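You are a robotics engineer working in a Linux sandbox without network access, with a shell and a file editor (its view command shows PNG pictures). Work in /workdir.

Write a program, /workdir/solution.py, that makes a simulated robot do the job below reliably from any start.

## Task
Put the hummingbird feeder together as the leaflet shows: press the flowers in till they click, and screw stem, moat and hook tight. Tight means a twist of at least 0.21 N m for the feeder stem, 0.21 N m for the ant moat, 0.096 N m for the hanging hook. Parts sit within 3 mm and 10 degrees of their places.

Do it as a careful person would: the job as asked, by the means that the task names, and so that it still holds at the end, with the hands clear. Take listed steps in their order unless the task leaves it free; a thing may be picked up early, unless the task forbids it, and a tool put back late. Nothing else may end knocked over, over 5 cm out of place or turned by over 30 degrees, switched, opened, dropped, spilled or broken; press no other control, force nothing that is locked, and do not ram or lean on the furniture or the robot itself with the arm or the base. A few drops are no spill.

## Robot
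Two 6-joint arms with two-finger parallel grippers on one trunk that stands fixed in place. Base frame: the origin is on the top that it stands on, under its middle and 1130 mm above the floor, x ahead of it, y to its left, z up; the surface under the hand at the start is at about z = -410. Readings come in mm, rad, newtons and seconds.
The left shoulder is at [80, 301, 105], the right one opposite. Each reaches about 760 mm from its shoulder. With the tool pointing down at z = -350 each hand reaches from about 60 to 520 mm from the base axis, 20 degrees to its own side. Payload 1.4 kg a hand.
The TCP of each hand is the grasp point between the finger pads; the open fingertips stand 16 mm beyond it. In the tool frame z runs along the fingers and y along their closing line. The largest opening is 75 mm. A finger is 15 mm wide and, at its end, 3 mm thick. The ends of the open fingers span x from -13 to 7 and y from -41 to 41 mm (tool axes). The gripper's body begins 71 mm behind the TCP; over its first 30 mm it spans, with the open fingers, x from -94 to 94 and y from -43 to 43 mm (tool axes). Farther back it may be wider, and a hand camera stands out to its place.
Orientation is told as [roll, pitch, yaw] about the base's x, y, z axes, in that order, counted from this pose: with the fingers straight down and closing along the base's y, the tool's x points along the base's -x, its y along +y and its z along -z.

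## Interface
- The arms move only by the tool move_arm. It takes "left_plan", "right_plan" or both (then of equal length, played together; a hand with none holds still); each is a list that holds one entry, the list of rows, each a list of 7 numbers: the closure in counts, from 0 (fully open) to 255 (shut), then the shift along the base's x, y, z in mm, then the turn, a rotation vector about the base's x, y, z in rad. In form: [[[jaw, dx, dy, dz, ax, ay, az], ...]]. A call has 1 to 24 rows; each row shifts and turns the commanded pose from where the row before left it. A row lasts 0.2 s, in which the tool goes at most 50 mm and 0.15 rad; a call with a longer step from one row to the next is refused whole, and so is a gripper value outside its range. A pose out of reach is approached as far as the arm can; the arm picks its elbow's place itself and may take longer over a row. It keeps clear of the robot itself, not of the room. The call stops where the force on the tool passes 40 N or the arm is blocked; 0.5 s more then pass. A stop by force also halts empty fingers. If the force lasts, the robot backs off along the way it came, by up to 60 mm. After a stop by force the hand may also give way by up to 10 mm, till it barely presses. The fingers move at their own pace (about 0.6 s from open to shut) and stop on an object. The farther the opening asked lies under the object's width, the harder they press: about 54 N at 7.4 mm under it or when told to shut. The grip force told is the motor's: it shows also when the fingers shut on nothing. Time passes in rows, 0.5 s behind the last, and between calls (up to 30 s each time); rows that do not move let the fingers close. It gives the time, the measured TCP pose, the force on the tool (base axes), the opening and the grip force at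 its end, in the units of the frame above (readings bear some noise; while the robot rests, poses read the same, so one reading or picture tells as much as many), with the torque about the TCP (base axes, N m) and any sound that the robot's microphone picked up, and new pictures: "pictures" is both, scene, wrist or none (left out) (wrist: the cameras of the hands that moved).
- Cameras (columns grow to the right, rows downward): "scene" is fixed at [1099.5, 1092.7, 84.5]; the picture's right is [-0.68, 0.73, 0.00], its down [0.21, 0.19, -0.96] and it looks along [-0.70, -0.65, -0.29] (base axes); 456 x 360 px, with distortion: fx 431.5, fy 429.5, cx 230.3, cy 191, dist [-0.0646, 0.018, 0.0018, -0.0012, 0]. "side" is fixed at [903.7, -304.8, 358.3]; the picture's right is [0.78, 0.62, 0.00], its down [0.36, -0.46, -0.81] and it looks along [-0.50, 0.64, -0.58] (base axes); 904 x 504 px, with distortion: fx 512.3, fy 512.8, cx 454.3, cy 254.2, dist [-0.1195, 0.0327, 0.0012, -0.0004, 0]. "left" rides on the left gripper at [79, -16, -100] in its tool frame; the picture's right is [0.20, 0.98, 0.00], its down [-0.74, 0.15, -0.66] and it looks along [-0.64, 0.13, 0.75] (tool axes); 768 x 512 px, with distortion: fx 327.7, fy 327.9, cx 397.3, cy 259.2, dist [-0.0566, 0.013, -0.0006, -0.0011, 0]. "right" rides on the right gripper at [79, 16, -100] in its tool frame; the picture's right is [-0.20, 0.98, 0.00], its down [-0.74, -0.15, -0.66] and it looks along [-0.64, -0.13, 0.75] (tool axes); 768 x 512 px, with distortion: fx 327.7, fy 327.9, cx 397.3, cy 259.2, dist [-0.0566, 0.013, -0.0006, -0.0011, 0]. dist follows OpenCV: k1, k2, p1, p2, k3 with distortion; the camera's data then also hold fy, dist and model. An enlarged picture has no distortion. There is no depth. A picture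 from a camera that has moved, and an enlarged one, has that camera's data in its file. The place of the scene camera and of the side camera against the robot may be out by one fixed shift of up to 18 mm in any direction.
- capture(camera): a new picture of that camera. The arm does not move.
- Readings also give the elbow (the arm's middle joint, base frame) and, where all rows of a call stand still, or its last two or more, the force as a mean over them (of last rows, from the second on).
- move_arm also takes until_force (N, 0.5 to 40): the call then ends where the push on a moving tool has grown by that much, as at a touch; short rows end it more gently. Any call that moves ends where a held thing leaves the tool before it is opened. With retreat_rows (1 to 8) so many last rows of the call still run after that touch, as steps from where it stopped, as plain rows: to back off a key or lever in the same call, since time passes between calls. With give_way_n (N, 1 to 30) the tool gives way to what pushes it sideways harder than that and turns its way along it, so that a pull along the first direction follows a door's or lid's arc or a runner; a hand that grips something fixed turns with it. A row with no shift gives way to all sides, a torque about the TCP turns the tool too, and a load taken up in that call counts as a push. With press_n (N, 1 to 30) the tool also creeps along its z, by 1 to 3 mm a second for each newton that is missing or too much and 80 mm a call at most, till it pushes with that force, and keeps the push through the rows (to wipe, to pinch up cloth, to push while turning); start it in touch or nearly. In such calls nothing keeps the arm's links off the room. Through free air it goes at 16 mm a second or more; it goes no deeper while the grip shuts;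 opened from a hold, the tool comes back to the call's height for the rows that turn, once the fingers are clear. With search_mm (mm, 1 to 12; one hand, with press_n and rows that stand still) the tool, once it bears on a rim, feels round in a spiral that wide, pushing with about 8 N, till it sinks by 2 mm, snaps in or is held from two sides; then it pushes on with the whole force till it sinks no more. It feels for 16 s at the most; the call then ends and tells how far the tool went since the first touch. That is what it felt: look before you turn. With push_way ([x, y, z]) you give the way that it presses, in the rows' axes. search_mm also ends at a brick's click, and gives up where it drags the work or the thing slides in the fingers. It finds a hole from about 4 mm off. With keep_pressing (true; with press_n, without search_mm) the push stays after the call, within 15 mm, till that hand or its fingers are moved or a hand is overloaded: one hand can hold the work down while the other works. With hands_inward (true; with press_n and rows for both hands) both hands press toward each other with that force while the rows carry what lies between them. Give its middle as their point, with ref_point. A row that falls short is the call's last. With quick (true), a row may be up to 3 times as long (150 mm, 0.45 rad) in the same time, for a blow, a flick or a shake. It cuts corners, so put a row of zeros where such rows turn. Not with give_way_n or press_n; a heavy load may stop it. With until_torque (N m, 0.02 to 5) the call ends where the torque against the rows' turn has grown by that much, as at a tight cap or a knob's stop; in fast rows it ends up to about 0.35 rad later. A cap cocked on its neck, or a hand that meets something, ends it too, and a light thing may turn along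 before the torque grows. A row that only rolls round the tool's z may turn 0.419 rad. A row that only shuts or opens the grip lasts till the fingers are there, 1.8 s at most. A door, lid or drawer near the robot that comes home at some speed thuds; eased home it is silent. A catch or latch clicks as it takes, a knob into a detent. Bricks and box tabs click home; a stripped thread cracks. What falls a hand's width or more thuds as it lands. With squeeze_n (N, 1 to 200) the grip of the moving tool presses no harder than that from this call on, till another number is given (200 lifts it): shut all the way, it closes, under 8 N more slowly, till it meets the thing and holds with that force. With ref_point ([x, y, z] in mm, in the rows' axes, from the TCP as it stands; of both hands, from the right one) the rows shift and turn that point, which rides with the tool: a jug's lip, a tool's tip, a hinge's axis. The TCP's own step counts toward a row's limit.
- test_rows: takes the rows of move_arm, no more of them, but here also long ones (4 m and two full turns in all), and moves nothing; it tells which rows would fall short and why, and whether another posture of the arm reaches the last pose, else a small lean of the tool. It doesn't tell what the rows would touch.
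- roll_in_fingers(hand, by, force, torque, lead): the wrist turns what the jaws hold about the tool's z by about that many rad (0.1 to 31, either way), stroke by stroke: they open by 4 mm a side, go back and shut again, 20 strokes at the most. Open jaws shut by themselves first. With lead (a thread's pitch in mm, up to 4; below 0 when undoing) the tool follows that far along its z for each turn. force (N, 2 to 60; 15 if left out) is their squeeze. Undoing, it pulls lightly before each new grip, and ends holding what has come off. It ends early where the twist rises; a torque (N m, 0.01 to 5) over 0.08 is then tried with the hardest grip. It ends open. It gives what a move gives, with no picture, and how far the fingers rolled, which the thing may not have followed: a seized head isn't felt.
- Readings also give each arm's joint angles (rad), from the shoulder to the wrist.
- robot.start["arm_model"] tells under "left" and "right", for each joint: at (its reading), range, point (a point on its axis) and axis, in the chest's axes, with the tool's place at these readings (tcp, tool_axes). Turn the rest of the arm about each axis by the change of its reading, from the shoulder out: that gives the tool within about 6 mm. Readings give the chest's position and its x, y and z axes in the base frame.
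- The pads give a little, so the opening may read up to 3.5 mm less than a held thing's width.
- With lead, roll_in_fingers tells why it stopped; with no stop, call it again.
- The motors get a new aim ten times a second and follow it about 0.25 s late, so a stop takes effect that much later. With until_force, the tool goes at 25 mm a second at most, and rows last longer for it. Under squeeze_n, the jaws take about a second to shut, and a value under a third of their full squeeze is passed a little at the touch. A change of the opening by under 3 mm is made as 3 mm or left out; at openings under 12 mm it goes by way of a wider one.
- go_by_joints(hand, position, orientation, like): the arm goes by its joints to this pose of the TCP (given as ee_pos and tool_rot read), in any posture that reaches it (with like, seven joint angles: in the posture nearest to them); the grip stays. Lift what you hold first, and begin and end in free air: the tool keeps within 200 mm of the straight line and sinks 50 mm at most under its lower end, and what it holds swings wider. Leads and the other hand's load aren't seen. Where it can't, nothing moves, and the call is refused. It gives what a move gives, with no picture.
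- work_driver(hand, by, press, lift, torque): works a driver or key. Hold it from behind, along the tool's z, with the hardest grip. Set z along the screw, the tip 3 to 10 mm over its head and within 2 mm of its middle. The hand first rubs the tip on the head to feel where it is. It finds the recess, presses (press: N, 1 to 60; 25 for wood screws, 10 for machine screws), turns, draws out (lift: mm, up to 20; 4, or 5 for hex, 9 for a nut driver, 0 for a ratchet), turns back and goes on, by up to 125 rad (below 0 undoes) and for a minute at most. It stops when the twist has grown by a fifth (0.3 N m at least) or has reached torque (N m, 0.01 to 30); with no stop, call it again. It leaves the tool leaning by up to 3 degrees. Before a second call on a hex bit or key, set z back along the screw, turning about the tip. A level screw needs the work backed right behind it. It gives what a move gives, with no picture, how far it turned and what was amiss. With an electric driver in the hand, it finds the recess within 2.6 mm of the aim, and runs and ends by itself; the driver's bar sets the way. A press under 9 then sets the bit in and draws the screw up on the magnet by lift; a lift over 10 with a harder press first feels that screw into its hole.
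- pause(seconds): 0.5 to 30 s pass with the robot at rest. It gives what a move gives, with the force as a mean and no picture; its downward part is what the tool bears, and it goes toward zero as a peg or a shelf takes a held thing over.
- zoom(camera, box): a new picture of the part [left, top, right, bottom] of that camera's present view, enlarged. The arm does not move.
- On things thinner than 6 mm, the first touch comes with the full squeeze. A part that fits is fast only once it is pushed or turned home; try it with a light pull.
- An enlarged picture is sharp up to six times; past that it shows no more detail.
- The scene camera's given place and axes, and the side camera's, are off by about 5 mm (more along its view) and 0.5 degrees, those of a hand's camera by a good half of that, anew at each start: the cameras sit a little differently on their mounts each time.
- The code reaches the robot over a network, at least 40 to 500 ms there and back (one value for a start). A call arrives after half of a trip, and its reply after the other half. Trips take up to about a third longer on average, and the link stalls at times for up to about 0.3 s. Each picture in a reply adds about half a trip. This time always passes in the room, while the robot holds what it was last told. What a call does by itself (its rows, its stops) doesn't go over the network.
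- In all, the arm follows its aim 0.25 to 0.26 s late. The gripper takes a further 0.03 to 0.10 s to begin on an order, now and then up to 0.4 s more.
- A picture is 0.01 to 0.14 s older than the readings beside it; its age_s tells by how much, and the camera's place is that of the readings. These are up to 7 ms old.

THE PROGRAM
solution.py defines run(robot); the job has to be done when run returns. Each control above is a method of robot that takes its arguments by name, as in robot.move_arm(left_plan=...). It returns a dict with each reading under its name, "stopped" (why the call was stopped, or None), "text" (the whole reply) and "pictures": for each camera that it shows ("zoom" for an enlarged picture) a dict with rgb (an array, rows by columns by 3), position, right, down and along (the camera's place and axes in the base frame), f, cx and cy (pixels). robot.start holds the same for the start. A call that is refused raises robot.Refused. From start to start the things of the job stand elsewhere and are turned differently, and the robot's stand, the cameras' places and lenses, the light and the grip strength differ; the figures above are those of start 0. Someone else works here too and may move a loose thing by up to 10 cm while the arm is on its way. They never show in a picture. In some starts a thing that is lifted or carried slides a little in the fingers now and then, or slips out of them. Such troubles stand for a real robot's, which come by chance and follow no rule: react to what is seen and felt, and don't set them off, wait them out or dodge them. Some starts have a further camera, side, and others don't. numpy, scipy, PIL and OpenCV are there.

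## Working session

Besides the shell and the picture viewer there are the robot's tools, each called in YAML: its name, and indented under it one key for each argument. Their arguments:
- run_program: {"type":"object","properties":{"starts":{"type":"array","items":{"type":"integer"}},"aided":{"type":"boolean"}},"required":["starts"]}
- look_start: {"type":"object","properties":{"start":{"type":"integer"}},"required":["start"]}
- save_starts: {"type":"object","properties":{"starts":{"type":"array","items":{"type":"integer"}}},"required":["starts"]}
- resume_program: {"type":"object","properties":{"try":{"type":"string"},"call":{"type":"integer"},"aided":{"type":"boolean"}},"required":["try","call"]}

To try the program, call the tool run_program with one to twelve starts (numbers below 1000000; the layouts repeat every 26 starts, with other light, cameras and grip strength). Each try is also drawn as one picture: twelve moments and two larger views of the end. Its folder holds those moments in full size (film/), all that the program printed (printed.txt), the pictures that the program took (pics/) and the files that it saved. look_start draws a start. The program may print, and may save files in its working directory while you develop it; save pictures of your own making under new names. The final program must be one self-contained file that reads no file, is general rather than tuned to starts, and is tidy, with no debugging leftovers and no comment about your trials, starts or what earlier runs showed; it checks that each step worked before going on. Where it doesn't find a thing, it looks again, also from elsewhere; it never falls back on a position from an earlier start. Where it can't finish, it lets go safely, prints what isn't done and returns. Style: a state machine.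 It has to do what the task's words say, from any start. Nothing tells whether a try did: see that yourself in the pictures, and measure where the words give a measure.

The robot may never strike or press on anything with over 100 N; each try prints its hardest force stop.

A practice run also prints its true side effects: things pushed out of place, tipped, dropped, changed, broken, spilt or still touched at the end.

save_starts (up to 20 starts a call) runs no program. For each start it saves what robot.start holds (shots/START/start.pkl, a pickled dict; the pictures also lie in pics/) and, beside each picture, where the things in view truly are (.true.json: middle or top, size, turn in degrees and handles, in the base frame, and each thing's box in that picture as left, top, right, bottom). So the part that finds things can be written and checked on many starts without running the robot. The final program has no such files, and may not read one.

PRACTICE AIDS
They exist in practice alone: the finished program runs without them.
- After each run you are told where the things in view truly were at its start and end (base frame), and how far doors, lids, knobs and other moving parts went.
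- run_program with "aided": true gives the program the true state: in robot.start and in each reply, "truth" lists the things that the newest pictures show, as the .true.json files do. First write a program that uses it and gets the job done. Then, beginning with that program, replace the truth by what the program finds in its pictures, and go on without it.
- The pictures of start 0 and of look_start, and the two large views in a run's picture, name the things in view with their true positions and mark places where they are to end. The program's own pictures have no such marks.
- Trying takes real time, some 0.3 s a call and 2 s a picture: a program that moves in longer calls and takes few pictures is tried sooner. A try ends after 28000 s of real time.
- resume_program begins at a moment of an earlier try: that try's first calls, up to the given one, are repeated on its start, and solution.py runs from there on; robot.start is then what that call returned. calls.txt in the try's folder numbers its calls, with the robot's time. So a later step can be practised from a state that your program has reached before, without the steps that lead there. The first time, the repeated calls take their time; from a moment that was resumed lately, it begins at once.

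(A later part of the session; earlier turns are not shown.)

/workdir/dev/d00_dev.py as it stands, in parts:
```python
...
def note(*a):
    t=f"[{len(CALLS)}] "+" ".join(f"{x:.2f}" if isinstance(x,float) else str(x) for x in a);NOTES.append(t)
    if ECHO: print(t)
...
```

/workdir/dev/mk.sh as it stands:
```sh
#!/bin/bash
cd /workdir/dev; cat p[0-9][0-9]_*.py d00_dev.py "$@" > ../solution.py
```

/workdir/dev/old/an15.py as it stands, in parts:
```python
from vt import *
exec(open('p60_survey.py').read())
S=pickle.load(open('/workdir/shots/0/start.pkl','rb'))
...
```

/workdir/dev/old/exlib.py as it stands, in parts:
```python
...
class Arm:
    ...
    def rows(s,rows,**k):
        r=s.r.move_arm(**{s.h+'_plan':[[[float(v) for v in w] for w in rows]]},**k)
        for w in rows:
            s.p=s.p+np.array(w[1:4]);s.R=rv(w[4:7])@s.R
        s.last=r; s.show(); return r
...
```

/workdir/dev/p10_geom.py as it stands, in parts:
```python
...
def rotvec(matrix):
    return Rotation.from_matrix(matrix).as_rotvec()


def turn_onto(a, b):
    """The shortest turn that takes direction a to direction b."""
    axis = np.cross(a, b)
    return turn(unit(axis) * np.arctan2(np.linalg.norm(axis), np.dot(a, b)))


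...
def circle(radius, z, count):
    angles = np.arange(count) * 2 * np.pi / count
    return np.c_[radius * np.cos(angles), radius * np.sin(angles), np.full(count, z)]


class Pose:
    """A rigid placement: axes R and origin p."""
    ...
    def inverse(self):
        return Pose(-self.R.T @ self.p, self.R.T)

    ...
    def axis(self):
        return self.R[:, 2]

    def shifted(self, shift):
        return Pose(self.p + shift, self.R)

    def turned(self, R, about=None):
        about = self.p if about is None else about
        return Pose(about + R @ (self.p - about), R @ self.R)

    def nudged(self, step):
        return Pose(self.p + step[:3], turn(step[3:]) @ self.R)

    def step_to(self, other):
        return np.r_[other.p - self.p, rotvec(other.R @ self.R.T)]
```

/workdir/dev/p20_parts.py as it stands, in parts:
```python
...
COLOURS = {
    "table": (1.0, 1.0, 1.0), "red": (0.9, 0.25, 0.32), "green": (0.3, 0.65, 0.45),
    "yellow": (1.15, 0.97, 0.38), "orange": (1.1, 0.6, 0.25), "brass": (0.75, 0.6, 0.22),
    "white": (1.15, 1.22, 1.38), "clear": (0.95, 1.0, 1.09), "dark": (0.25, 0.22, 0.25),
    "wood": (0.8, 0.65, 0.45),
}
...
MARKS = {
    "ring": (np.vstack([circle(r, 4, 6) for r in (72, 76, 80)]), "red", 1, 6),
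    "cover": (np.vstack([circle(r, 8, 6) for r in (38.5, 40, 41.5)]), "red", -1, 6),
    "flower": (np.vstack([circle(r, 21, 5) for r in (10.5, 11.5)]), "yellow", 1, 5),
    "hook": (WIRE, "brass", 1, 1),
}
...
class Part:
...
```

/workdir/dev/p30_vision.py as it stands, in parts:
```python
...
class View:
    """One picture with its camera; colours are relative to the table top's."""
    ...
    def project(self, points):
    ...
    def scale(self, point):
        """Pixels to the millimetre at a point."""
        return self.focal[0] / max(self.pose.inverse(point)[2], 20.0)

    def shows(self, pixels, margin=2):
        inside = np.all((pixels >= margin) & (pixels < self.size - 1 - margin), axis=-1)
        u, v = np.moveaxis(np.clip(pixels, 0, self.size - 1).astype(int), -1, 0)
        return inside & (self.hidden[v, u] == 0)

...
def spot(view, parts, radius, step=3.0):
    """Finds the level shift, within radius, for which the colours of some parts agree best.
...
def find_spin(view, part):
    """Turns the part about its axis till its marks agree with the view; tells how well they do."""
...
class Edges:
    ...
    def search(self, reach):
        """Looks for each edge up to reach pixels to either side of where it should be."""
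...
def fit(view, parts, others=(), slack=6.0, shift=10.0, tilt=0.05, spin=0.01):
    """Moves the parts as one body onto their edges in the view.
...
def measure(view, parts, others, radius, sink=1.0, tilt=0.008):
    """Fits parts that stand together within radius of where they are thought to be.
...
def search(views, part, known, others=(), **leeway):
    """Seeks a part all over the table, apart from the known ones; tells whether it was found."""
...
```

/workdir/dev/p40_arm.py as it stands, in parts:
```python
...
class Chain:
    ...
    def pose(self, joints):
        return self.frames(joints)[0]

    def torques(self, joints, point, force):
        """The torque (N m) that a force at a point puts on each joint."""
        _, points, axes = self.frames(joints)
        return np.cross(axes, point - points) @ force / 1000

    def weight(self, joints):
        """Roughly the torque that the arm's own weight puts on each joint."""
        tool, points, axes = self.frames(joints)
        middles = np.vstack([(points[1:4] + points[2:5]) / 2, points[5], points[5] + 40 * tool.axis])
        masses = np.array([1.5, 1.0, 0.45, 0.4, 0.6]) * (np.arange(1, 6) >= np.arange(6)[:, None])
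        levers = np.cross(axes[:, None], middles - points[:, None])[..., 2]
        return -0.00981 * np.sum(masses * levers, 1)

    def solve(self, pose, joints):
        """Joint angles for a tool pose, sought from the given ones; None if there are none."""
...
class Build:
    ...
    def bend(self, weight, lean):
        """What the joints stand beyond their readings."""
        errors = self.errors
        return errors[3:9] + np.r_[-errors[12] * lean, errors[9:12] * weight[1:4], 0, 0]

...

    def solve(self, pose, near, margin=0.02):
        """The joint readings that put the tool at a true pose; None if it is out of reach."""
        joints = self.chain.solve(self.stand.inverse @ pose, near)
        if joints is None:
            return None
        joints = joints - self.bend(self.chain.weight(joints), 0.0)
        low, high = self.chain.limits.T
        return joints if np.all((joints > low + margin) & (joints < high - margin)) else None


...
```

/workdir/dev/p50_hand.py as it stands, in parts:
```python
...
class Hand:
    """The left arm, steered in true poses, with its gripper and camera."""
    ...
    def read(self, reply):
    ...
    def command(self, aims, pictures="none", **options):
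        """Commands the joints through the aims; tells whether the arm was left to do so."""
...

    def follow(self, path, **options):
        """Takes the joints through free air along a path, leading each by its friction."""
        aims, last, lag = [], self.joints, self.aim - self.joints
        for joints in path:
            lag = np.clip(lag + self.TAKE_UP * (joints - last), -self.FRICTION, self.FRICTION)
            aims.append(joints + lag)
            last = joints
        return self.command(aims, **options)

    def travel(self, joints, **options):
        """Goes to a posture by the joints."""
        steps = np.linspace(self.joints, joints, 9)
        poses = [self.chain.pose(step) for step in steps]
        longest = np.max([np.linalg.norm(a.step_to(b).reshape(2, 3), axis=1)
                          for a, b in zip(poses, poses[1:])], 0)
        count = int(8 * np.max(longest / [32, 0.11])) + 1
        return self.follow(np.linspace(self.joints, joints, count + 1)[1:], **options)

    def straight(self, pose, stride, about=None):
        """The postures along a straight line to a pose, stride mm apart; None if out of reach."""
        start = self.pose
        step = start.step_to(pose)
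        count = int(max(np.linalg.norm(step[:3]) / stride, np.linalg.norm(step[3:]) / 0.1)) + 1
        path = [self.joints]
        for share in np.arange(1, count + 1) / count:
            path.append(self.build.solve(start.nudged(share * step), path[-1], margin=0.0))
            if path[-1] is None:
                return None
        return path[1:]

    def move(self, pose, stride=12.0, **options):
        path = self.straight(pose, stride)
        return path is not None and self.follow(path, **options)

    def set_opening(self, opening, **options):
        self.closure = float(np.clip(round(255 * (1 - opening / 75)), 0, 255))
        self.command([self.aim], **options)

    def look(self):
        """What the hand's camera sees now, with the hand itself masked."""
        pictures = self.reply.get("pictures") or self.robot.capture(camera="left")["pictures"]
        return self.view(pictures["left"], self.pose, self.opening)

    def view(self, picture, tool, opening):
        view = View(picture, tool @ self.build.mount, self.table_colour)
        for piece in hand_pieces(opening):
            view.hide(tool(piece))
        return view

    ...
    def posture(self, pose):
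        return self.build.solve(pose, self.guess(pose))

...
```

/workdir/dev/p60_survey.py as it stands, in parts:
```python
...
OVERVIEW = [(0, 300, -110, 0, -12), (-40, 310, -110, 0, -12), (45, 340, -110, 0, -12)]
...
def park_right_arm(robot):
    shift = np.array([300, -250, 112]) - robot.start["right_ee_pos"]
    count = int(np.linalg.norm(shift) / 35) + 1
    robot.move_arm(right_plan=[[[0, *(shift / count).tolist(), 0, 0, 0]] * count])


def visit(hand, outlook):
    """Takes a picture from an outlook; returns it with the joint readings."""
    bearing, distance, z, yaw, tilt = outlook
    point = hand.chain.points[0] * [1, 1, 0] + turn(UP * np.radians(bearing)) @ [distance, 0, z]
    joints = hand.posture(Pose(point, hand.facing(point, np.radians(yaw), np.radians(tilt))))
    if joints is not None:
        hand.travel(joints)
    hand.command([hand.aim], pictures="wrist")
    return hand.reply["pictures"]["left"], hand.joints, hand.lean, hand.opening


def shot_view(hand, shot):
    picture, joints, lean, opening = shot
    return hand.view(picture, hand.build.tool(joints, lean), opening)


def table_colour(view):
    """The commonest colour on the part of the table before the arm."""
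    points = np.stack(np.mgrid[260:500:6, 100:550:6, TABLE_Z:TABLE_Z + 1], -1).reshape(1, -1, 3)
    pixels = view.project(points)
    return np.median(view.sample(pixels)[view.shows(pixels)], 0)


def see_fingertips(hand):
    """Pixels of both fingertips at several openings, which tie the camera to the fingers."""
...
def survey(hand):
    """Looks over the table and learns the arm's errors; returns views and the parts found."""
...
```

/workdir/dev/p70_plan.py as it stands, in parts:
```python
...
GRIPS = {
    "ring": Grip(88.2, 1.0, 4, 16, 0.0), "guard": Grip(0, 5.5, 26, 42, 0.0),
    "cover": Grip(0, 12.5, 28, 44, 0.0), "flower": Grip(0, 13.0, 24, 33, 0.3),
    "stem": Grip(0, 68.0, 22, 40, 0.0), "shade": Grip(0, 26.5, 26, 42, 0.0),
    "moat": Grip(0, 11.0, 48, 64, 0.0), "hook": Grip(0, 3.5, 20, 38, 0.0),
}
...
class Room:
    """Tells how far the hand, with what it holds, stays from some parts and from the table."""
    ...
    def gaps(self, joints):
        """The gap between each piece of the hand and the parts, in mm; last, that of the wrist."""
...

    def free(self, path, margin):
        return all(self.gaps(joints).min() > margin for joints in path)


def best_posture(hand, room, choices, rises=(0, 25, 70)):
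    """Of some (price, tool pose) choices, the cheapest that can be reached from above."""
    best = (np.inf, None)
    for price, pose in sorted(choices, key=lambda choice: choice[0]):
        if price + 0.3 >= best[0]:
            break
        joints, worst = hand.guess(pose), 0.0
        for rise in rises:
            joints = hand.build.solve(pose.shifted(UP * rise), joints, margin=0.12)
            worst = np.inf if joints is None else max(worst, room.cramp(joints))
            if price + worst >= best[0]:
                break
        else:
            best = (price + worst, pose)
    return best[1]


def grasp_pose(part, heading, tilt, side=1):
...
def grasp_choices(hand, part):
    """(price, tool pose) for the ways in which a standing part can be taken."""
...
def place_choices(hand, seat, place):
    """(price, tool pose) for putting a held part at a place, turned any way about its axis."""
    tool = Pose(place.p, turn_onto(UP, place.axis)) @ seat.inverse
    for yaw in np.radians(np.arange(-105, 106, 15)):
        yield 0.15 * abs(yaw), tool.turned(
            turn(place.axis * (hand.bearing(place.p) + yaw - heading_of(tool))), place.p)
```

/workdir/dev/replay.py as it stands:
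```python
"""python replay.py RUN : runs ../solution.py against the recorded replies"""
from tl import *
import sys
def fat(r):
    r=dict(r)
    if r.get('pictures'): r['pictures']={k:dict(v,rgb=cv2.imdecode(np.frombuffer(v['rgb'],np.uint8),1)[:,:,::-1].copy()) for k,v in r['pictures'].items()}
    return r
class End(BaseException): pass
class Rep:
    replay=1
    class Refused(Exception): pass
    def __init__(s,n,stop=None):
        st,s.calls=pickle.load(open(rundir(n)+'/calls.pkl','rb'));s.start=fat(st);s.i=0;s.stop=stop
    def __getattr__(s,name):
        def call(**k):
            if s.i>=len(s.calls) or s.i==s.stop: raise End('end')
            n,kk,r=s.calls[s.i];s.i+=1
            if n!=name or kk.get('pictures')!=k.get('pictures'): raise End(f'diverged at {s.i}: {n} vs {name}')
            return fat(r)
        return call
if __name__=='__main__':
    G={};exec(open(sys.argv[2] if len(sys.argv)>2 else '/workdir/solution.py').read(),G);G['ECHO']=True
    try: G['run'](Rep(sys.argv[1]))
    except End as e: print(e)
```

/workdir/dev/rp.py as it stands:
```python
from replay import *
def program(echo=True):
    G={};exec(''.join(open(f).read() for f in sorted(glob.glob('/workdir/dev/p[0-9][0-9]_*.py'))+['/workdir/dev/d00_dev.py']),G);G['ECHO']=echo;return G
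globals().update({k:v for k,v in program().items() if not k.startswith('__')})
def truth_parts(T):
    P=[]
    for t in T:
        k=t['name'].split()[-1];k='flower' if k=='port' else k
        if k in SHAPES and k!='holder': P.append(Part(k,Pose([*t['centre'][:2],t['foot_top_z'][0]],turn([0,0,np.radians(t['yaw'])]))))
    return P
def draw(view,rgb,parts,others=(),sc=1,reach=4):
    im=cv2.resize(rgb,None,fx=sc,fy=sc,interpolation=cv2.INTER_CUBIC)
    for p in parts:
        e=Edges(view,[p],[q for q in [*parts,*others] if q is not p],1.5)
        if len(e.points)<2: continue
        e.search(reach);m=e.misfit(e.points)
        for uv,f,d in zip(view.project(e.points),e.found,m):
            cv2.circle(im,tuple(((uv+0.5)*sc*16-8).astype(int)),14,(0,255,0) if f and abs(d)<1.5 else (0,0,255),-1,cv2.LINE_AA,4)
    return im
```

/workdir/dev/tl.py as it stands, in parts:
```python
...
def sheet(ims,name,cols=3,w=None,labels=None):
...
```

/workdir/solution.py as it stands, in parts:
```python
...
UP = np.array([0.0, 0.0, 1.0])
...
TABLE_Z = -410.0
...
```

```bash
cd /workdir/dev
python - <<'E'
s=open('p50_hand.py').read()
a=s.index('    def follow(');b=s.index('    def set_opening')
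s=s[:a]+'''    def follow(self, path, **options):
        """Takes the joints through free air along a path, leading each by its friction."""
        aims, last, lag = [], self.joints, self.aim - self.joints
        for joints in path:
            lag = np.clip(lag + self.TAKE_UP * (joints - last), -self.FRICTION, self.FRICTION)
            aims.append(joints + lag)
            last = joints
        return self.command(aims, **options)

    def sweep(self, first, last):
        """The postures on the way from one to another by the joints."""
        poses = [self.chain.pose(joints) for joints in np.linspace(first, last, 9)]
        longest = np.max([np.linalg.norm(a.step_to(b).reshape(2, 3), axis=1)
                          for a, b in zip(poses, poses[1:])], 0)
        return list(np.linspace(first, last, int(8 * np.max(longest / [32, 0.11])) + 2)[1:])

    def line(self, joints, pose, stride):
        """The postures, stride mm apart, on a straight line to a pose; None if out of reach."""
        start = self.build.tool(joints, self.lean)
        step = start.step_to(pose)
        count = int(max(np.linalg.norm(step[:3]) / stride, np.linalg.norm(step[3:]) / 0.1)) + 1
        path = [joints]
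        for share in np.arange(1, count + 1) / count:
            path.append(self.build.solve(start.nudged(share * step), path[-1], self.lean, 0.0))
            if path[-1] is None:
                return None
        return path[1:]

    def move(self, pose, stride=12.0, rest=1, **options):
        """Goes straight to a pose through free air, and rests there for some rows."""
        path = self.line(self.joints, pose, stride)
        return path is not None and self.follow(path + path[-1:] * rest, **options)

    def settle(self, pose, tolerance=0.6, tries=5, **options):
        """Corrects the command till the tool rests at a pose nearby."""
        for _ in range(tries):
            error = self.pose.step_to(pose)
            note("  settle", error[:3], np.degrees(error[3:]), (self.aim - self.joints) * 1000)
            if np.linalg.norm(error * [1, 1, 0.5, 40, 40, 20]) < tolerance:
                break
            goal = self.build.solve(pose, self.joints, self.lean, 0.0)
            if goal is None:
                break
            lag, gap = self.aim - self.joints, goal - self.joints
            lead = np.clip(lag + self.TAKE_UP * gap, np.minimum(lag, -self.FRICTION),
                           np.maximum(lag, self.FRICTION))
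            self.command([goal + lead] * 2, **options)

'''+s[b:]
open('p50_hand.py','w').write(s)
s=open('p40_arm.py').read()
s=s.replace("def solve(self, pose, near, margin=0.02):","def solve(self, pose, near, lean=0.0, margin=0.02):").replace("joints = joints - self.bend(self.chain.weight(joints), 0.0)","joints = joints - self.bend(self.chain.weight(joints), lean)")
open('p40_arm.py','w').write(s)
s=open('p60_survey.py').read()
s=s.replace("hand.travel(joints)","hand.follow(hand.sweep(hand.joints, joints))")
open('p60_survey.py','w').write(s)
s=open('p70_plan.py').read()
s=s.replace('''    def free(self, path, margin):
        return all(self.gaps(joints).min() > margin for joints in path)
''','''    def free(self, path, margin):
        corners = np.vstack(self.pieces)
        return all(self.gaps(joints).min() > margin
                   and self.hand.build.tool(joints)(corners)[:, 2].min() > TABLE_Z + 20 + margin
                   for joints in path)

    def route(self, pose):
        """Postures that take the hand over whatever is in the way to a pose; None if none do."""
        hand = self.hand
        start, goal = hand.pose, hand.posture(pose)
        if goal is None:
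            return None
        for level in np.arange(max(start.p[2], pose.p[2]), 0, 15):
            up = hand.line(hand.joints, start.shifted(UP * (level - start.p[2])), 22)
            down = hand.line(goal, pose.shifted(UP * (level - pose.p[2])), 18)
            if up and down:
                across = hand.sweep(up[-1], down[-1])
                if self.free(across, 14):
                    return up + up[-1:] + across + down[::-1] + [goal] * 2
        return None
''')
open('p70_plan.py','w').write(s)
E
cat > ex6.py <<'E'
SEATS = {"ring": (34, 17), "guard": (50, 10), "cover": (44, 28), "flower": (38, 26), "stem": (62, 52), "shade": (125,103), "moat": (149,137), "hook": (176,166)}
def tr(robot,kind,near):
    T=[t for t in robot.truth if t['name'].split()[-1]==('port' if kind=='flower' else kind)]
    if not T: return None
    t=min(T,key=lambda t:np.linalg.norm(np.array(t['centre'][:2])-near[:2]));return t['centre'],t['foot_top_z'],t['yaw'],t['tilt']
def zoom(H,point,half):
    v=View(H.reply['pictures']['left'] if H.reply.get('pictures') else H.robot.start['pictures']['left'],H.pose@H.build.mount,H.table_colour)
    c=v.project(point);h=max(43,half*v.scale(point));c=np.clip(c,[1.5*h,h],[768-1.5*h,512-h])
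    pic=H.robot.zoom(camera='left',box=[int(x) for x in (c[0]-1.5*h,c[1]-h,c[0]+1.5*h,c[1]+h)])['pictures']['zoom']
    return H.view(pic,H.pose,H.opening)
def go(H,room,pose):
    path=room.route(pose);assert path,'no route'
    ok=H.follow(path,pictures='wrist');note('go',len(path),ok,H.reply['stopped'],H.pose.step_to(pose)[:3])
def pick(H,robot,part,others):
    grip=GRIPS[part.kind];H.set_opening(grip.opening)
    room=Room(H,others+[part],grip.opening)
    for rise in (80,30):
        g=best_posture(H,Room(H,others,grip.opening),grasp_choices(H,part)) if rise==80 or moved or part.kind in MARKS else g.shifted(part.pose.p-before)
        go(H,room,g.shifted(UP*rise));v=H.look();before=part.pose.p
        f=measure(v,[part],others,8);moved=not f.good
        if moved: f=measure(v,[part],others,110)
        sp=find_spin(v,part) if part.kind in MARKS else 0
        note('look',part.kind,rise,f.share,part.pose.p,part.pose.p-before,sp,np.degrees(rotvec(part.pose.R)),tr(robot,part.kind,part.pose.p))
        part.pose=part.pose.turned(turn_onto(part.pose.axis,UP))
    g=g.shifted(part.pose.p-before)
    H.move(g.shifted(UP*12),8);H.settle(g.shifted(UP*10),1.0);H.move(g,4);H.settle(g,0.8,3)
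    note('at grasp',H.pose.step_to(g)[:3],H.force)
    H.set_opening(0);H.command([H.aim],pictures='wrist');note('closed',H.opening,H.reply['left_grasp_force'],H.pose.step_to(g)[:3],H.force,tr(robot,part.kind,part.pose.p))
    seat0=H.pose.inverse@part.pose
    H.move(H.pose.shifted(UP*35),8,pictures='wrist');part.pose=H.pose@seat0
    f=fit(H.look(),[part],others,5,4,0.05,0.1 if part.kind=='flower' else 0.01);seat=H.pose.inverse@part.pose
    note('held',f.share,H.opening,seat0.p,seat0.step_to(seat)[:3],np.degrees(seat0.step_to(seat)[3:]),tr(robot,part.kind,part.pose.p))
    return seat
def put(H,robot,part,seat,feeder,loose,offset):
    entry,home=SEATS[part.kind];top=max(p.pose.p[2]+p.height for p in feeder)-TABLE_Z
    place=lambda h:Pose(feeder[0].pose.p+offset()+UP*h)
    t=best_posture(H,Room(H,loose+[p for p in feeder if p.kind!='cover' or part.kind!='flower'],GRIPS[part.kind].width+8),place_choices(H,seat,place(home)))
    R=(t@seat).R
    tool=lambda h:Pose(place(h).p,R)@seat.inverse
    high=entry+25 if part.kind=='flower' else top+25
    go(H,Room(H,loose+feeder,H.opening,Part(part.kind,seat)),tool(high))
    for h in (high,entry+12,entry+4):
        if h!=high: H.move(tool(h),6);H.settle(tool(h));H.command([H.aim],pictures='wrist')
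        part.pose=H.pose@seat;v=H.look();b=feeder[0].pose
        f=fit(v,feeder,loose+[part],5,np.array([3,3,0.5]),0.004);d=b.step_to(feeder[0].pose)
        f2=fit(v,[part],loose+feeder,2,1,0.02,0.1 if part.kind=='flower' else 0.01);s2=H.pose.inverse@part.pose
        note('hover',h,f.share,d[:3],np.degrees(d[3:]),'held',f2.share,seat.step_to(s2)[:3],'rel',part.pose.p-feeder[0].pose.p,np.degrees(part.pose.axis[:2]),tr(robot,part.kind,part.pose.p),tr(robot,'dish',b.p));seat=s2
        if part.kind=='flower' or part.kind=='stem': zoom(H,part.pose.p,20)
    H.settle(tool(entry+3))
    for h in [*np.arange(entry,home,-6),home,home-2,home-5]:
        H.move(tool(h),3);note('down',h,(H.pose@seat).p-place(0).p,np.degrees((H.pose@seat).axis[:2]),H.force,H.reply['stopped'],H.reply.get('sound'),tr(robot,part.kind,part.pose.p))
        if (H.pose@seat).p[2]-place(h).p[2]>3.5: break
    part.pose=H.pose@seat
    return seat
def release(H,robot,part,feeder,loose):
    H.move(H.pose,3);H.set_opening(GRIPS[part.kind].opening);H.move(H.pose.shifted(UP*60),10,pictures='wrist');v=H.look()
    f=fit(v,[part],loose+feeder,4,3,0.03,0.1 if part.kind=='flower' else 0.01);sp=find_spin(v,part) if part.kind in MARKS else 0
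    note('placed',f.share,part.pose.p-feeder[0].pose.p,np.degrees(rotvec(part.pose.R)),sp,tr(robot,part.kind,part.pose.p),tr(robot,'dish',part.pose.p))
    feeder.append(part)
@spied
def run(robot):
    park_right_arm(robot);H=Hand(robot)
    views,parts=survey(H);fl=[]
    for i in range(6):
        p=Part('flower',Pose([0,0,TABLE_Z+5]));assert search(views[:5],p,parts+fl);fl.append(p)
    hook=Part('hook',Pose([0,0,TABLE_Z]));assert search(views,hook,parts+fl)
    P={p.kind:p for p in parts}
    for k in ('ring','cover'):
        v=max(views,key=lambda v:find_spin(v,Part(k,P[k].pose)));find_spin(v,P[k])
    feeder=[P['dish']];loose=but(parts,P['dish'])+fl+[hook]+[Part('holder',p.pose.shifted(-5*UP)) for p in fl]
    for kind in ('ring','guard','cover'):
        part=P[kind];loose.remove(part);seat=pick(H,robot,part,loose+feeder)
        put(H,robot,part,seat,feeder,loose,lambda:0);release(H,robot,part,feeder,loose)
    zoom(H,P['cover'].pose([0,0,10]),50)
    part=fl[0];loose.remove(part);seat=pick(H,robot,part,[p for p in loose if p.kind!='holder']+feeder);zoom(H,part.middle,20)
    holes=P['cover'].pose(circle(40,0,6));k=np.argmin(holes[:,0])
    seat=put(H,robot,part,seat,feeder,loose,lambda:(P['cover'].pose(circle(40,0,6))[k]-feeder[0].pose.p)*[1,1,0])
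    q=H.joints;tip=H.chain.pose(q)(seat.p)
    for F in (4,8,12,16,20,25,30):
        H.command([q+H.chain.torques(q,tip,-F*UP)/H.STIFFNESS+[0,0.013,0,0,0,0]]*2)
        note('press',F,(H.pose@seat).p-feeder[0].pose.p,np.degrees((H.pose@seat).axis[:2]),H.force,H.reply['stopped'],tr(robot,'flower',part.pose.p),H.reply['text'][-150:])
        if 'click' in H.reply['text']: break
    note(H.reply['text']);note([k for k in H.reply])
    part.pose=H.pose@seat;H.command([H.joints]*2);release(H,robot,part,feeder,loose)
E
./mk.sh ex6.py; python replay.py 9_0 2>&1 | tail -5
```

```text
[40] survey [7, 5, 4, 1, 1, 4, 5, 4, 3, 2, 3, 4, 4] 12 1.12
[40] survey [7, 5, 4, 1, 1, 4, 5, 4, 3, 2, 3, 4, 4] 12 0.87
diverged at 42: move_arm vs move_arm
```

run_program:
  starts: [0]
  aided: true

```text
start 0: the program ran to its end; ended at 132 s after 70 calls; force stops 0; side effects: none; picture: runs/010_start0/film.png
truly, at the start (base frame, mm): nectar dish middle [343.0, 367.0, -379.0], turned 89.0 degrees; perch ring middle [258.0, 118.0, -404.0], turned 116.0 degrees; insect guard middle [495.0, 176.0, -402.0], turned 92.0 degrees; feeder cover middle [308.0, 529.0, -398.0], turned 86.0 degrees; sun shade middle [368.0, 720.0, -393.0], turned 60.0 degrees; flower port middle [476.0, 516.0, -394.0], turned 97.0 degrees; flower port middle [471.0, 552.0, -394.0], turned 97.0 degrees; flower port middle [466.0, 587.0, -394.0], turned 97.0 degrees; flower port middle [436.0, 511.0, -394.0], turned 97.0 degrees; flower port middle [431.0, 546.0, -394.0], turned 97.0 degrees; flower port middle [427.0, 582.0, -394.0], turned 97.0 degrees; feeder stem middle [470.0, 305.0, -361.0], turned 86.0 degrees; ant moat middle [458.0, 17.0, -390.0], turned 87.0 degrees; hanging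 hook middle [521.0, 389.0, -381.0], turned 82.0 degrees
truly, at the end (base frame, mm): nectar dish middle [343.0, 367.0, -379.0], turned 89.0 degrees; perch ring middle [344.0, 367.0, -386.0], turned -163.0 degrees; insect guard middle [495.0, 176.0, -402.0], turned 92.0 degrees; feeder cover middle [308.0, 529.0, -398.0], turned 86.0 degrees; sun shade middle [368.0, 720.0, -393.0], turned 60.0 degrees; flower port middle [476.0, 516.0, -394.0], turned 97.0 degrees; flower port middle [471.0, 552.0, -394.0], turned 97.0 degrees; flower port middle [466.0, 587.0, -394.0], turned 97.0 degrees; flower port middle [436.0, 511.0, -394.0], turned 97.0 degrees; flower port middle [431.0, 546.0, -394.0], turned 97.0 degrees; flower port middle [427.0, 582.0, -394.0], turned 97.0 degrees; feeder stem middle [470.0, 305.0, -361.0], turned 86.0 degrees; ant moat middle [458.0, 17.0, -390.0], turned 87.0 degrees; hanging hook middle [521.0, 389.0, -381.0], turned 82.0 degrees; flower holder middle [451.0, 549.0, -403.0], turned 97.0 degrees; leaflet middle [101.0, 489.0, -277.0], turned 87.0 degrees
[70] Traceback (most recent call last):
  File "solution.py", line 1061, in run
    try: fn(spy)
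         ~~^^^^^
  File "solution.py", line 1137, in run
    part=P[kind];loose.remove(part);seat=pick(H,robot,part,loose+feeder)
         ~^^^^^^
KeyError: 'guard'
```

```bash
cd /workdir; cat runs/010_start0/notes.txt; ls runs/010_start0 runs/010_start0/pics
```

```text
[40] survey [6, 4, 4, 1, 1, 3, 4, 3, 2, 1, 2, 3, 4] 12 1.18
[40] survey [6, 4, 4, 1, 1, 3, 4, 3, 2, 1, 2, 3, 4] 12 0.82
[42] go 17 True None [0.97 0.09 0.69]
[42] look ring 80 0.85 [ 259.7   114.21 -409.16] [-0.08 -0.56  0.84] 0.83 [-0.29  0.54 -4.12] ([258.0, 118.0, -404.0], [-410.0, -399.0], 116.0, 0)
[43] go 8 True None [ 0.71 -0.71  0.22]
[43] look ring 30 0.82 [ 259.17  114.84 -408.81] [-0.53  0.63  0.35] 0.78 [-0.01  0.05 -3.94] ([258.0, 118.0, -404.0], [-410.0, -399.0], 116.0, 0)
[44]   settle [ 2.94 -2.03 -1.54] [-0.4  -0.54  0.09] [  3.12  11.21  -1.8  -14.95   2.75  -2.84]
[45]   settle [-0.45 -0.01  1.03] [-0.01  0.11  0.1 ] [  3.47  10.17   1.74 -13.77   1.58  -0.73]
[46]   settle [ 0.12 -0.25  0.82] [-0.07  0.15  0.14] [ 0.65 11.22 -1.12 -2.29 -1.12  0.96]
[46] at grasp [ 0.12 -0.25  0.82] [-1.2  0.   1.2]
[48] closed 3.70 54.20 [0.26 0.27 0.84] [ 0.  -0.1  2.3] ([263.0, 112.0, -404.0], [-410.0, -399.0], 121.0, 0)
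[49] held 0.93 3.70 [  1.06 -87.91  16.84] [-7.27  0.06  0.37] [ 0.09 -0.34 -0.  ] ([262.0, 113.0, -371.0], [-376.0, -365.0], 121.0, 0)
[50] go 20 True None [ 0.58 -0.58 -0.9 ]
[50] hover 87.00 0.95 [ 0.68  1.   -0.19] [-0.17 -0.09  0.  ] held 0.91 [0.01 0.14 0.12] rel [-1.77 -0.36 87.69] [ 0.53 -0.05] ([341.0, 366.0, -316.0], [-323.0, -309.0], -163.0, 1) ([343.0, 367.0, -379.0], [-410.0, -348.0], 89.0, 0)
[51]   settle [1.46 0.76 0.32] [-0.08 -0.29  0.13] [-5.57 12.71 -7.34 -5.53 -4.69  5.78]
[52]   settle [-1.46 -0.75  0.35] [-0.26  0.08 -0.19] [-7.09  0.77 -2.45 -4.81 -8.5   0.82]
[53]   settle [-1.33 -1.6   0.06] [-0.    0.27 -0.53] [ -2.6  -13.58   3.32  -5.16  -6.3   -4.58]
[54]   settle [-0.71 -1.39  0.15] [ 0.01  0.22 -0.28] [  1.48 -14.02   5.77  -2.93  -3.6   -5.6 ]
[55]   settle [ 0.96 -0.55  0.21] [ 0.02  0.02 -0.26] [  3.13 -13.97   3.43   0.05  -1.87  -6.33]
[57] hover 46 0.94 [-0.57 -0.99 -0.27] [-0.1  0.  -0. ] held 0.94 [-0.    0.    0.15] rel [-0.02  0.27 45.99] [ 0.07 -0.05] ([343.0, 367.0, -358.0], [-364.0, -351.0], -162.0, 1) ([343.0, 367.0, -379.0], [-410.0, -348.0], 89.0, 0)
[58]   settle [1.18 0.54 0.41] [ 0.09 -0.3   0.22] [ 2.19 11.6   1.   -3.63 -2.99 -3.05]
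[59]   settle [0.76 0.35 0.24] [ 0.12 -0.26  0.17] [ 3.62 -9.51  4.09 -9.31 -3.87  0.4 ]
[60]   settle [-0.43 -0.13  0.51] [-0.08  0.12  0.1 ] [  1.7  -15.29   5.02  -5.61  -3.98   1.77]
[61] hover 38 0.93 [ 0.84  0.03 -0.18] [-0.06 -0.05  0.  ] held 0.92 [-0.01 -0.01  0.06] rel [-0.6   0.01 37.54] [-0.11 -0.09] ([342.0, 366.0, -366.0], [-373.0, -360.0], -162.0, 1) ([343.0, 367.0, -379.0], [-410.0, -348.0], 89.0, 0)
[61]   settle [ 0.49 -0.03 -0.62] [-0.09  0.11  0.1 ] [  1.64 -15.35   4.87  -5.65  -3.95   1.73]
[62] down 34 [-3.04 -1.12 33.09] [0.24 0.06] [-1.  -0.7  0.7] None None ([341.0, 366.0, -370.0], [-377.0, -364.0], -162.0, 1)
[63] down 28 [-0.01  0.11 26.56] [ 0.   -0.05] [-1.3  0.4  0.4] None None ([344.0, 367.0, -377.0], [-384.0, -370.0], -162.0, 1)
[64] down 22 [-2.43 -1.5  21.39] [0.28 0.1 ] [-1.  -1.6  0.8] None None ([341.0, 366.0, -382.0], [-388.0, -376.0], -162.0, 0)
[65] down 17 [-2.01 -1.35 16.72] [0.3  0.13] [-0.6  0.4  0.4] None None ([342.0, 366.0, -386.0], [-392.0, -381.0], -162.0, 0)
[66] down 15 [-1.88 -1.17 16.28] [0.51 0.22] [-2.  -1.1  3.4] None None ([342.0, 366.0, -386.0], [-392.0, -380.0], -162.0, 0)
[67] down 12 [-1.94 -1.02 16.23] [0.76 0.45] [-1.5 -0.1  7. ] None None ([342.0, 366.0, -385.0], [-393.0, -378.0], -163.0, 1)
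[70] placed 0.88 [ 0.77  0.89 17.97] [ 0.18  0.51 77.48] 0.78 ([344.0, 367.0, -386.0], [-392.0, -381.0], -163.0, 0) ([343.0, 367.0, -379.0], [-410.0, -348.0], 89.0, 0)
[70] Traceback (most recent call last):
  File "solution.py", line 1061, in run
    try: fn(spy)
         ~~^^^^^
  File "solution.py", line 1137, in run
    part=P[kind];loose.remove(part);seat=pick(H,robot,part,loose+feeder)
         ~^^^^^^
KeyError: 'guard'

runs/010_start0:
calls.pkl
calls.txt
film
film.png
notes.txt
pics
printed.txt
solution.py

runs/010_start0/pics:
000_left.json
000_left.png
000_right.json
000_right.png
000_scene.json
000_scene.png
000_side.json
000_side.png
004_left.json
004_left.png
006_zoom.json
006_zoom.png
008_zoom.json
008_zoom.png
011_zoom.json
011_zoom.png
013_left.json
013_left.png
016_left.json
016_left.png
018_left.json
018_left.png
021_left.json
021_left.png
025_left.json
025_left.png
028_left.json
028_left.png
030_left.json
030_left.png
033_left.json
033_left.png
036_left.json
036_left.png
038_left.json
038_left.png
041_left.json
041_left.png
043_left.json
043_left.png
046_zoom.json
046_zoom.png
048_zoom.json
048_zoom.png
050_zoom.json
050_zoom.png
053_left.json
053_left.png
054_left.json
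054_left.png
061_left.json
061_left.png
062_left.json
062_left.png
063_left.json
063_left.png
072_left.json
072_left.png
077_left.json
077_left.png
087_left.json
087_left.png
```

View /workdir/runs/010_start0/film.png

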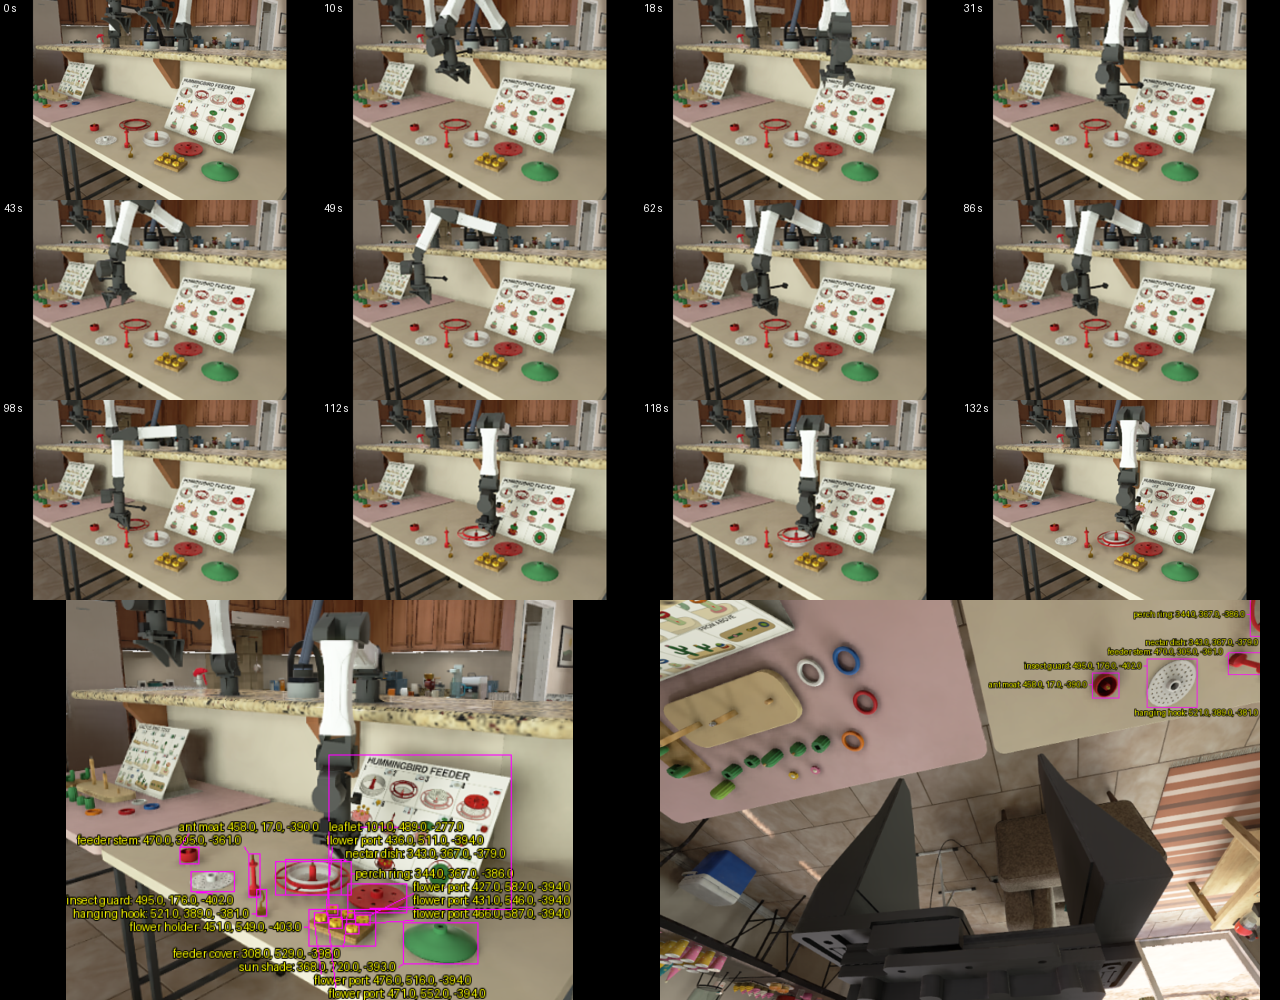

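```bash
cd /workdir/dev; cat > an20.py <<'E'
from rp import *
r=Rep(sys.argv[1]);H=Hand(r);cmd=H.chain.pose(H.aim);aim=H.aim;t0=0
for i,(n,k,rep) in enumerate(r.calls):
    if n!='move_arm' or 'left_plan' not in k: continue
    for row in k['left_plan'][0]: cmd=cmd.nudged(np.array(row[1:]))
    q0=H.joints;a0=aim;H.read(rep);aim=H.chain.solve(cmd,H.joints)
    if i>=int(sys.argv[2]) and i<int(sys.argv[3]):
        f=lambda v:' '.join(f'{x*1000:6.1f}' for x in np.clip(v,-.999,.999))
        print(i+1,f"{rep['t']-t0:4.1f}",len(k['left_plan'][0]),'da',f(aim-a0),'| dq',f(H.joints-q0),'| lag',f(aim-H.joints))
    t0=rep['t']
E
python an20.py 10_0 40 70; cat > an21.py <<'E'
from rp import *
r=Rep(sys.argv[1]);park_right_arm(r);hand=Hand(r)
shots = [visit(hand, OVERVIEW[0])];hand.table_colour = table_colour(shot_view(hand, shots[0]));see_fingertips(hand)
shots += [visit(hand, outlook) for outlook in OVERVIEW[1:]];views=[shot_view(hand,s) for s in shots]
part=Part('guard',Pose([0,0,TABLE_Z]));found=[]
for i,view in enumerate(views):
  for x, y in itertools.product(range(250, 620, 120), range(-100, 870, 120)):
    trial = Part(part.kind, Pose([x, y, part.pose.p[2]], part.pose.R))
    if view.pose.inverse(trial.middle)[2] > 60 and view.shows(view.project(trial.middle), -90):
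        shift, score = spot(view, [trial], 60, 4);found.append((score, trial.pose.shifted(shift), i))
for score, pose, i in sorted(found, key=lambda entry: -entry[0])[:8]:
    t=Part('guard',pose);print(score.round(2),pose.p,i,measure(views[i],[t],[],0,8,0.03).share,t.pose.p)
E
python an21.py 10_0
```

```text
41 21.0 1 da    0.0    0.0   -0.0    0.0    0.0    0.0 | dq   -0.9    1.9   -1.6    0.2   -0.8   -5.2 | lag   -2.2    7.7    1.4   -0.5   -1.9   -2.6
42  4.1 17 da  485.7   76.9  132.5 -294.5   -6.4 -518.2 | dq  479.7   75.8  128.3 -274.3  -10.8 -514.4 | lag    3.8    8.8    5.6  -20.8    2.6   -6.3
43  2.5 8 da    2.7  181.3 -156.2  -24.7    8.1   -0.1 | dq    4.8  179.6 -154.1  -25.3    7.3   -2.0 | lag    1.8   10.5    3.6  -20.2    3.3   -4.4
44  1.7 4 da   -0.3   65.5  -57.8   -4.7   -0.8    1.6 | dq   -1.7   64.8  -52.4  -10.0   -0.2    0.1 | lag    3.1   11.2   -1.8  -14.9    2.7   -2.8
45  1.1 2 da   -0.1    7.7   -8.5   -9.1   -0.8    1.9 | dq   -0.4    8.7  -12.0  -10.3    0.4   -0.2 | lag    3.5   10.2    1.7  -13.8    1.6   -0.7
46  1.5 4 da    0.1   38.1  -39.4   11.0   -1.5    2.1 | dq    2.9   37.1  -36.5   -0.5    1.2    0.4 | lag    0.7   11.2   -1.1   -2.3   -1.1    1.0
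47  1.1 1 da    0.0   -0.0    0.0   -0.0   -0.0    0.0 | dq    1.5   -0.0    0.0   -0.9    0.4    3.1 | lag   -0.9   11.3   -1.2   -1.4   -1.5   -2.2
48  0.8 1 da    0.0    0.0    0.0    0.0    0.0    0.0 | dq    0.0    0.0    0.0    0.0    0.0    0.0 | lag   -0.9   11.3   -1.2   -1.4   -1.5   -2.2
49  2.0 6 da   -0.8 -158.0  139.2   -0.1    0.2   -0.8 | dq   -4.4 -130.0  130.4   -0.4   -1.3   -3.2 | lag    2.8  -16.8    7.6   -1.1   -0.0    0.2
50  5.0 20 da -999.0 -204.2  201.7    3.1   35.5  293.1 | dq -999.0 -207.8  199.9   14.1   34.5  283.7 | lag   -2.3  -13.2    9.4  -12.0    0.9    9.7
51  2.6 9 da   -5.5  179.3 -133.8  -33.7   -7.2   -4.7 | dq   -2.3  153.4 -117.1  -40.3   -1.6   -0.8 | lag   -5.6   12.7   -7.3   -5.5   -4.7    5.8
52  1.1 2 da   -2.2  -11.5   -2.2   -0.0   -4.1   -0.2 | dq   -0.7    0.4   -7.1   -0.7   -0.3    4.8 | lag   -7.1    0.8   -2.5   -4.8   -8.5    0.8
53  1.1 2 da   -1.3  -15.8    6.3   -0.3   -3.1   -5.3 | dq   -5.8   -1.4    0.5    0.0   -5.3    0.1 | lag   -2.6  -13.6    3.3   -5.2   -6.3   -4.6
54  1.1 2 da    5.9   -0.4    4.4    1.2    2.8   -5.1 | dq    1.9    0.0    2.0   -1.1    0.1   -4.1 | lag    1.5  -14.0    5.8   -2.9   -3.6   -5.6
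55  1.1 2 da    5.6   -0.2    2.5    1.6    3.3   -0.4 | dq    4.0   -0.2    4.8   -1.4    1.5    0.4 | lag    3.1  -14.0    3.4    0.1   -1.9   -6.3
56  1.0 2 da    4.8    0.1   -2.8    3.6    0.5   -1.2 | dq    4.9    0.2   -0.5    1.7    0.3   -1.4 | lag    3.0  -14.1    1.1    1.9   -1.7   -6.2
57  0.9 1 da   -0.0    0.0   -0.0    0.0   -0.0   -0.0 | dq    0.1   -0.0   -0.1   -0.0   -0.0    0.0 | lag    2.9  -14.1    1.2    1.9   -1.7   -6.2
58  1.5 3 da   -0.9   57.6  -26.8   -6.1   -1.6    1.1 | dq   -0.2   31.9  -26.6   -0.6   -0.3   -2.1 | lag    2.2   11.6    1.0   -3.6   -3.0   -3.0
59  1.1 2 da   -1.0  -21.5    1.8   -4.3   -1.6    4.0 | dq   -2.4   -0.4   -1.3    1.3   -0.7    0.5 | lag    3.6   -9.5    4.1   -9.3   -3.9    0.4
60  1.1 2 da   -0.4   -6.5    3.8   -6.2   -0.2    2.6 | dq    1.5   -0.7    2.8   -9.9   -0.1    1.2 | lag    1.7  -15.3    5.0   -5.6   -4.0    1.8
61  0.9 1 da   -0.0   -0.0    0.0   -0.0   -0.0   -0.0 | dq    0.1    0.1    0.2    0.0   -0.0    0.0 | lag    1.6  -15.3    4.9   -5.6   -3.9    1.7
62  1.5 3 da    0.2   44.0  -19.3    6.2   -0.5    2.2 | dq   -0.6   17.2  -12.3    1.9    0.6   -1.6 | lag    2.5   11.5   -2.2   -1.4   -5.1    5.5
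63  1.2 3 da   -0.3   22.6  -29.1    2.6   -1.1    3.7 | dq   -2.4   25.0  -30.7    1.0   -0.2    4.8 | lag    4.6    9.1   -0.6    0.2   -5.9    4.4
64  1.3 3 da   -0.1   22.6  -19.9    1.8    0.2   -2.1 | dq    3.1   19.4  -12.8   -1.0   -0.1    0.3 | lag    1.4   12.3   -7.7    2.9   -5.7    2.0
65  1.3 3 da   -1.0   19.1  -21.6    2.4    0.1   -3.0 | dq   -1.0   18.3  -20.6    2.8   -0.2   -0.3 | lag    1.4   13.0   -8.7    2.6   -5.4   -0.8
66  1.1 2 da   -1.1    7.3   -6.7   -1.5   -0.4   -3.1 | dq   -0.3    3.6   -8.6    9.1    0.4   -0.1 | lag    0.5   16.7   -6.8   -8.0   -6.2   -3.8
67  1.3 3 da   -1.0   11.6  -12.2   -7.5    0.3   -3.0 | dq   -0.5    3.9  -12.3   14.2   -1.5   -7.1 | lag    0.0   24.4   -6.7  -29.7   -4.5    0.3
68  1.1 2 da    0.1  -10.3    1.6   24.4    0.5    0.1 | dq   -0.1    0.5   -8.7    4.9    0.8    0.5 | lag    0.2   13.5    3.5  -10.1   -4.8   -0.1
69  1.0 1 da   -0.0   -0.0   -0.0    0.0   -0.0   -0.0 | dq   -0.9   -0.0    0.4   -1.5   -0.3   -0.2 | lag    1.1   13.5    3.2   -8.7   -4.6    0.1
70  2.3 8 da    3.9 -250.0  199.5   30.5   -0.7    3.9 | dq    3.5 -218.6  191.0   18.7   -2.0    1.8 | lag    1.5  -17.9   11.7    3.0   -3.2    2.2
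0.56 [ 494.  184. -410.] 0 0.0 [ 494.  184. -410.]
0.46 [ 478.  200. -410.] 1 0.11224489795918367 [ 478.  200. -410.]
0.42 [ 338.  396. -410.] 2 0.3181818181818182 [ 338.  396. -410.]
0.4 [ 326.  344. -410.] 0 0.10743801652892562 [ 326.  344. -410.]
0.37 [ 362.  412. -410.] 1 0.06862745098039216 [ 362.  412. -410.]
0.34 [ 626.  320. -410.] 1 0.11818181818181818 [ 626.  320. -410.]
0.34 [ 294.  392. -410.] 0 0.07317073170731707 [ 294.  392. -410.]
0.3 [ 602.  312. -410.] 1 0.10810810810810811 [ 602.  312. -410.]
```

```bash
cd /workdir/dev; cat >> an21.py <<'E'
ims=[]
for s,v in zip(shots,views):
    ims.append(s[0]['rgb']);c=(np.array(list(COLOURS.values()))*190).clip(0,255).astype(np.uint8)[v.nearest];c[v.hidden>0]//=2;ims.append(c)
sheet(ims,'s1',2,640)
E
python an21.py 10_0 >/dev/null
```

```text
(no output)
```

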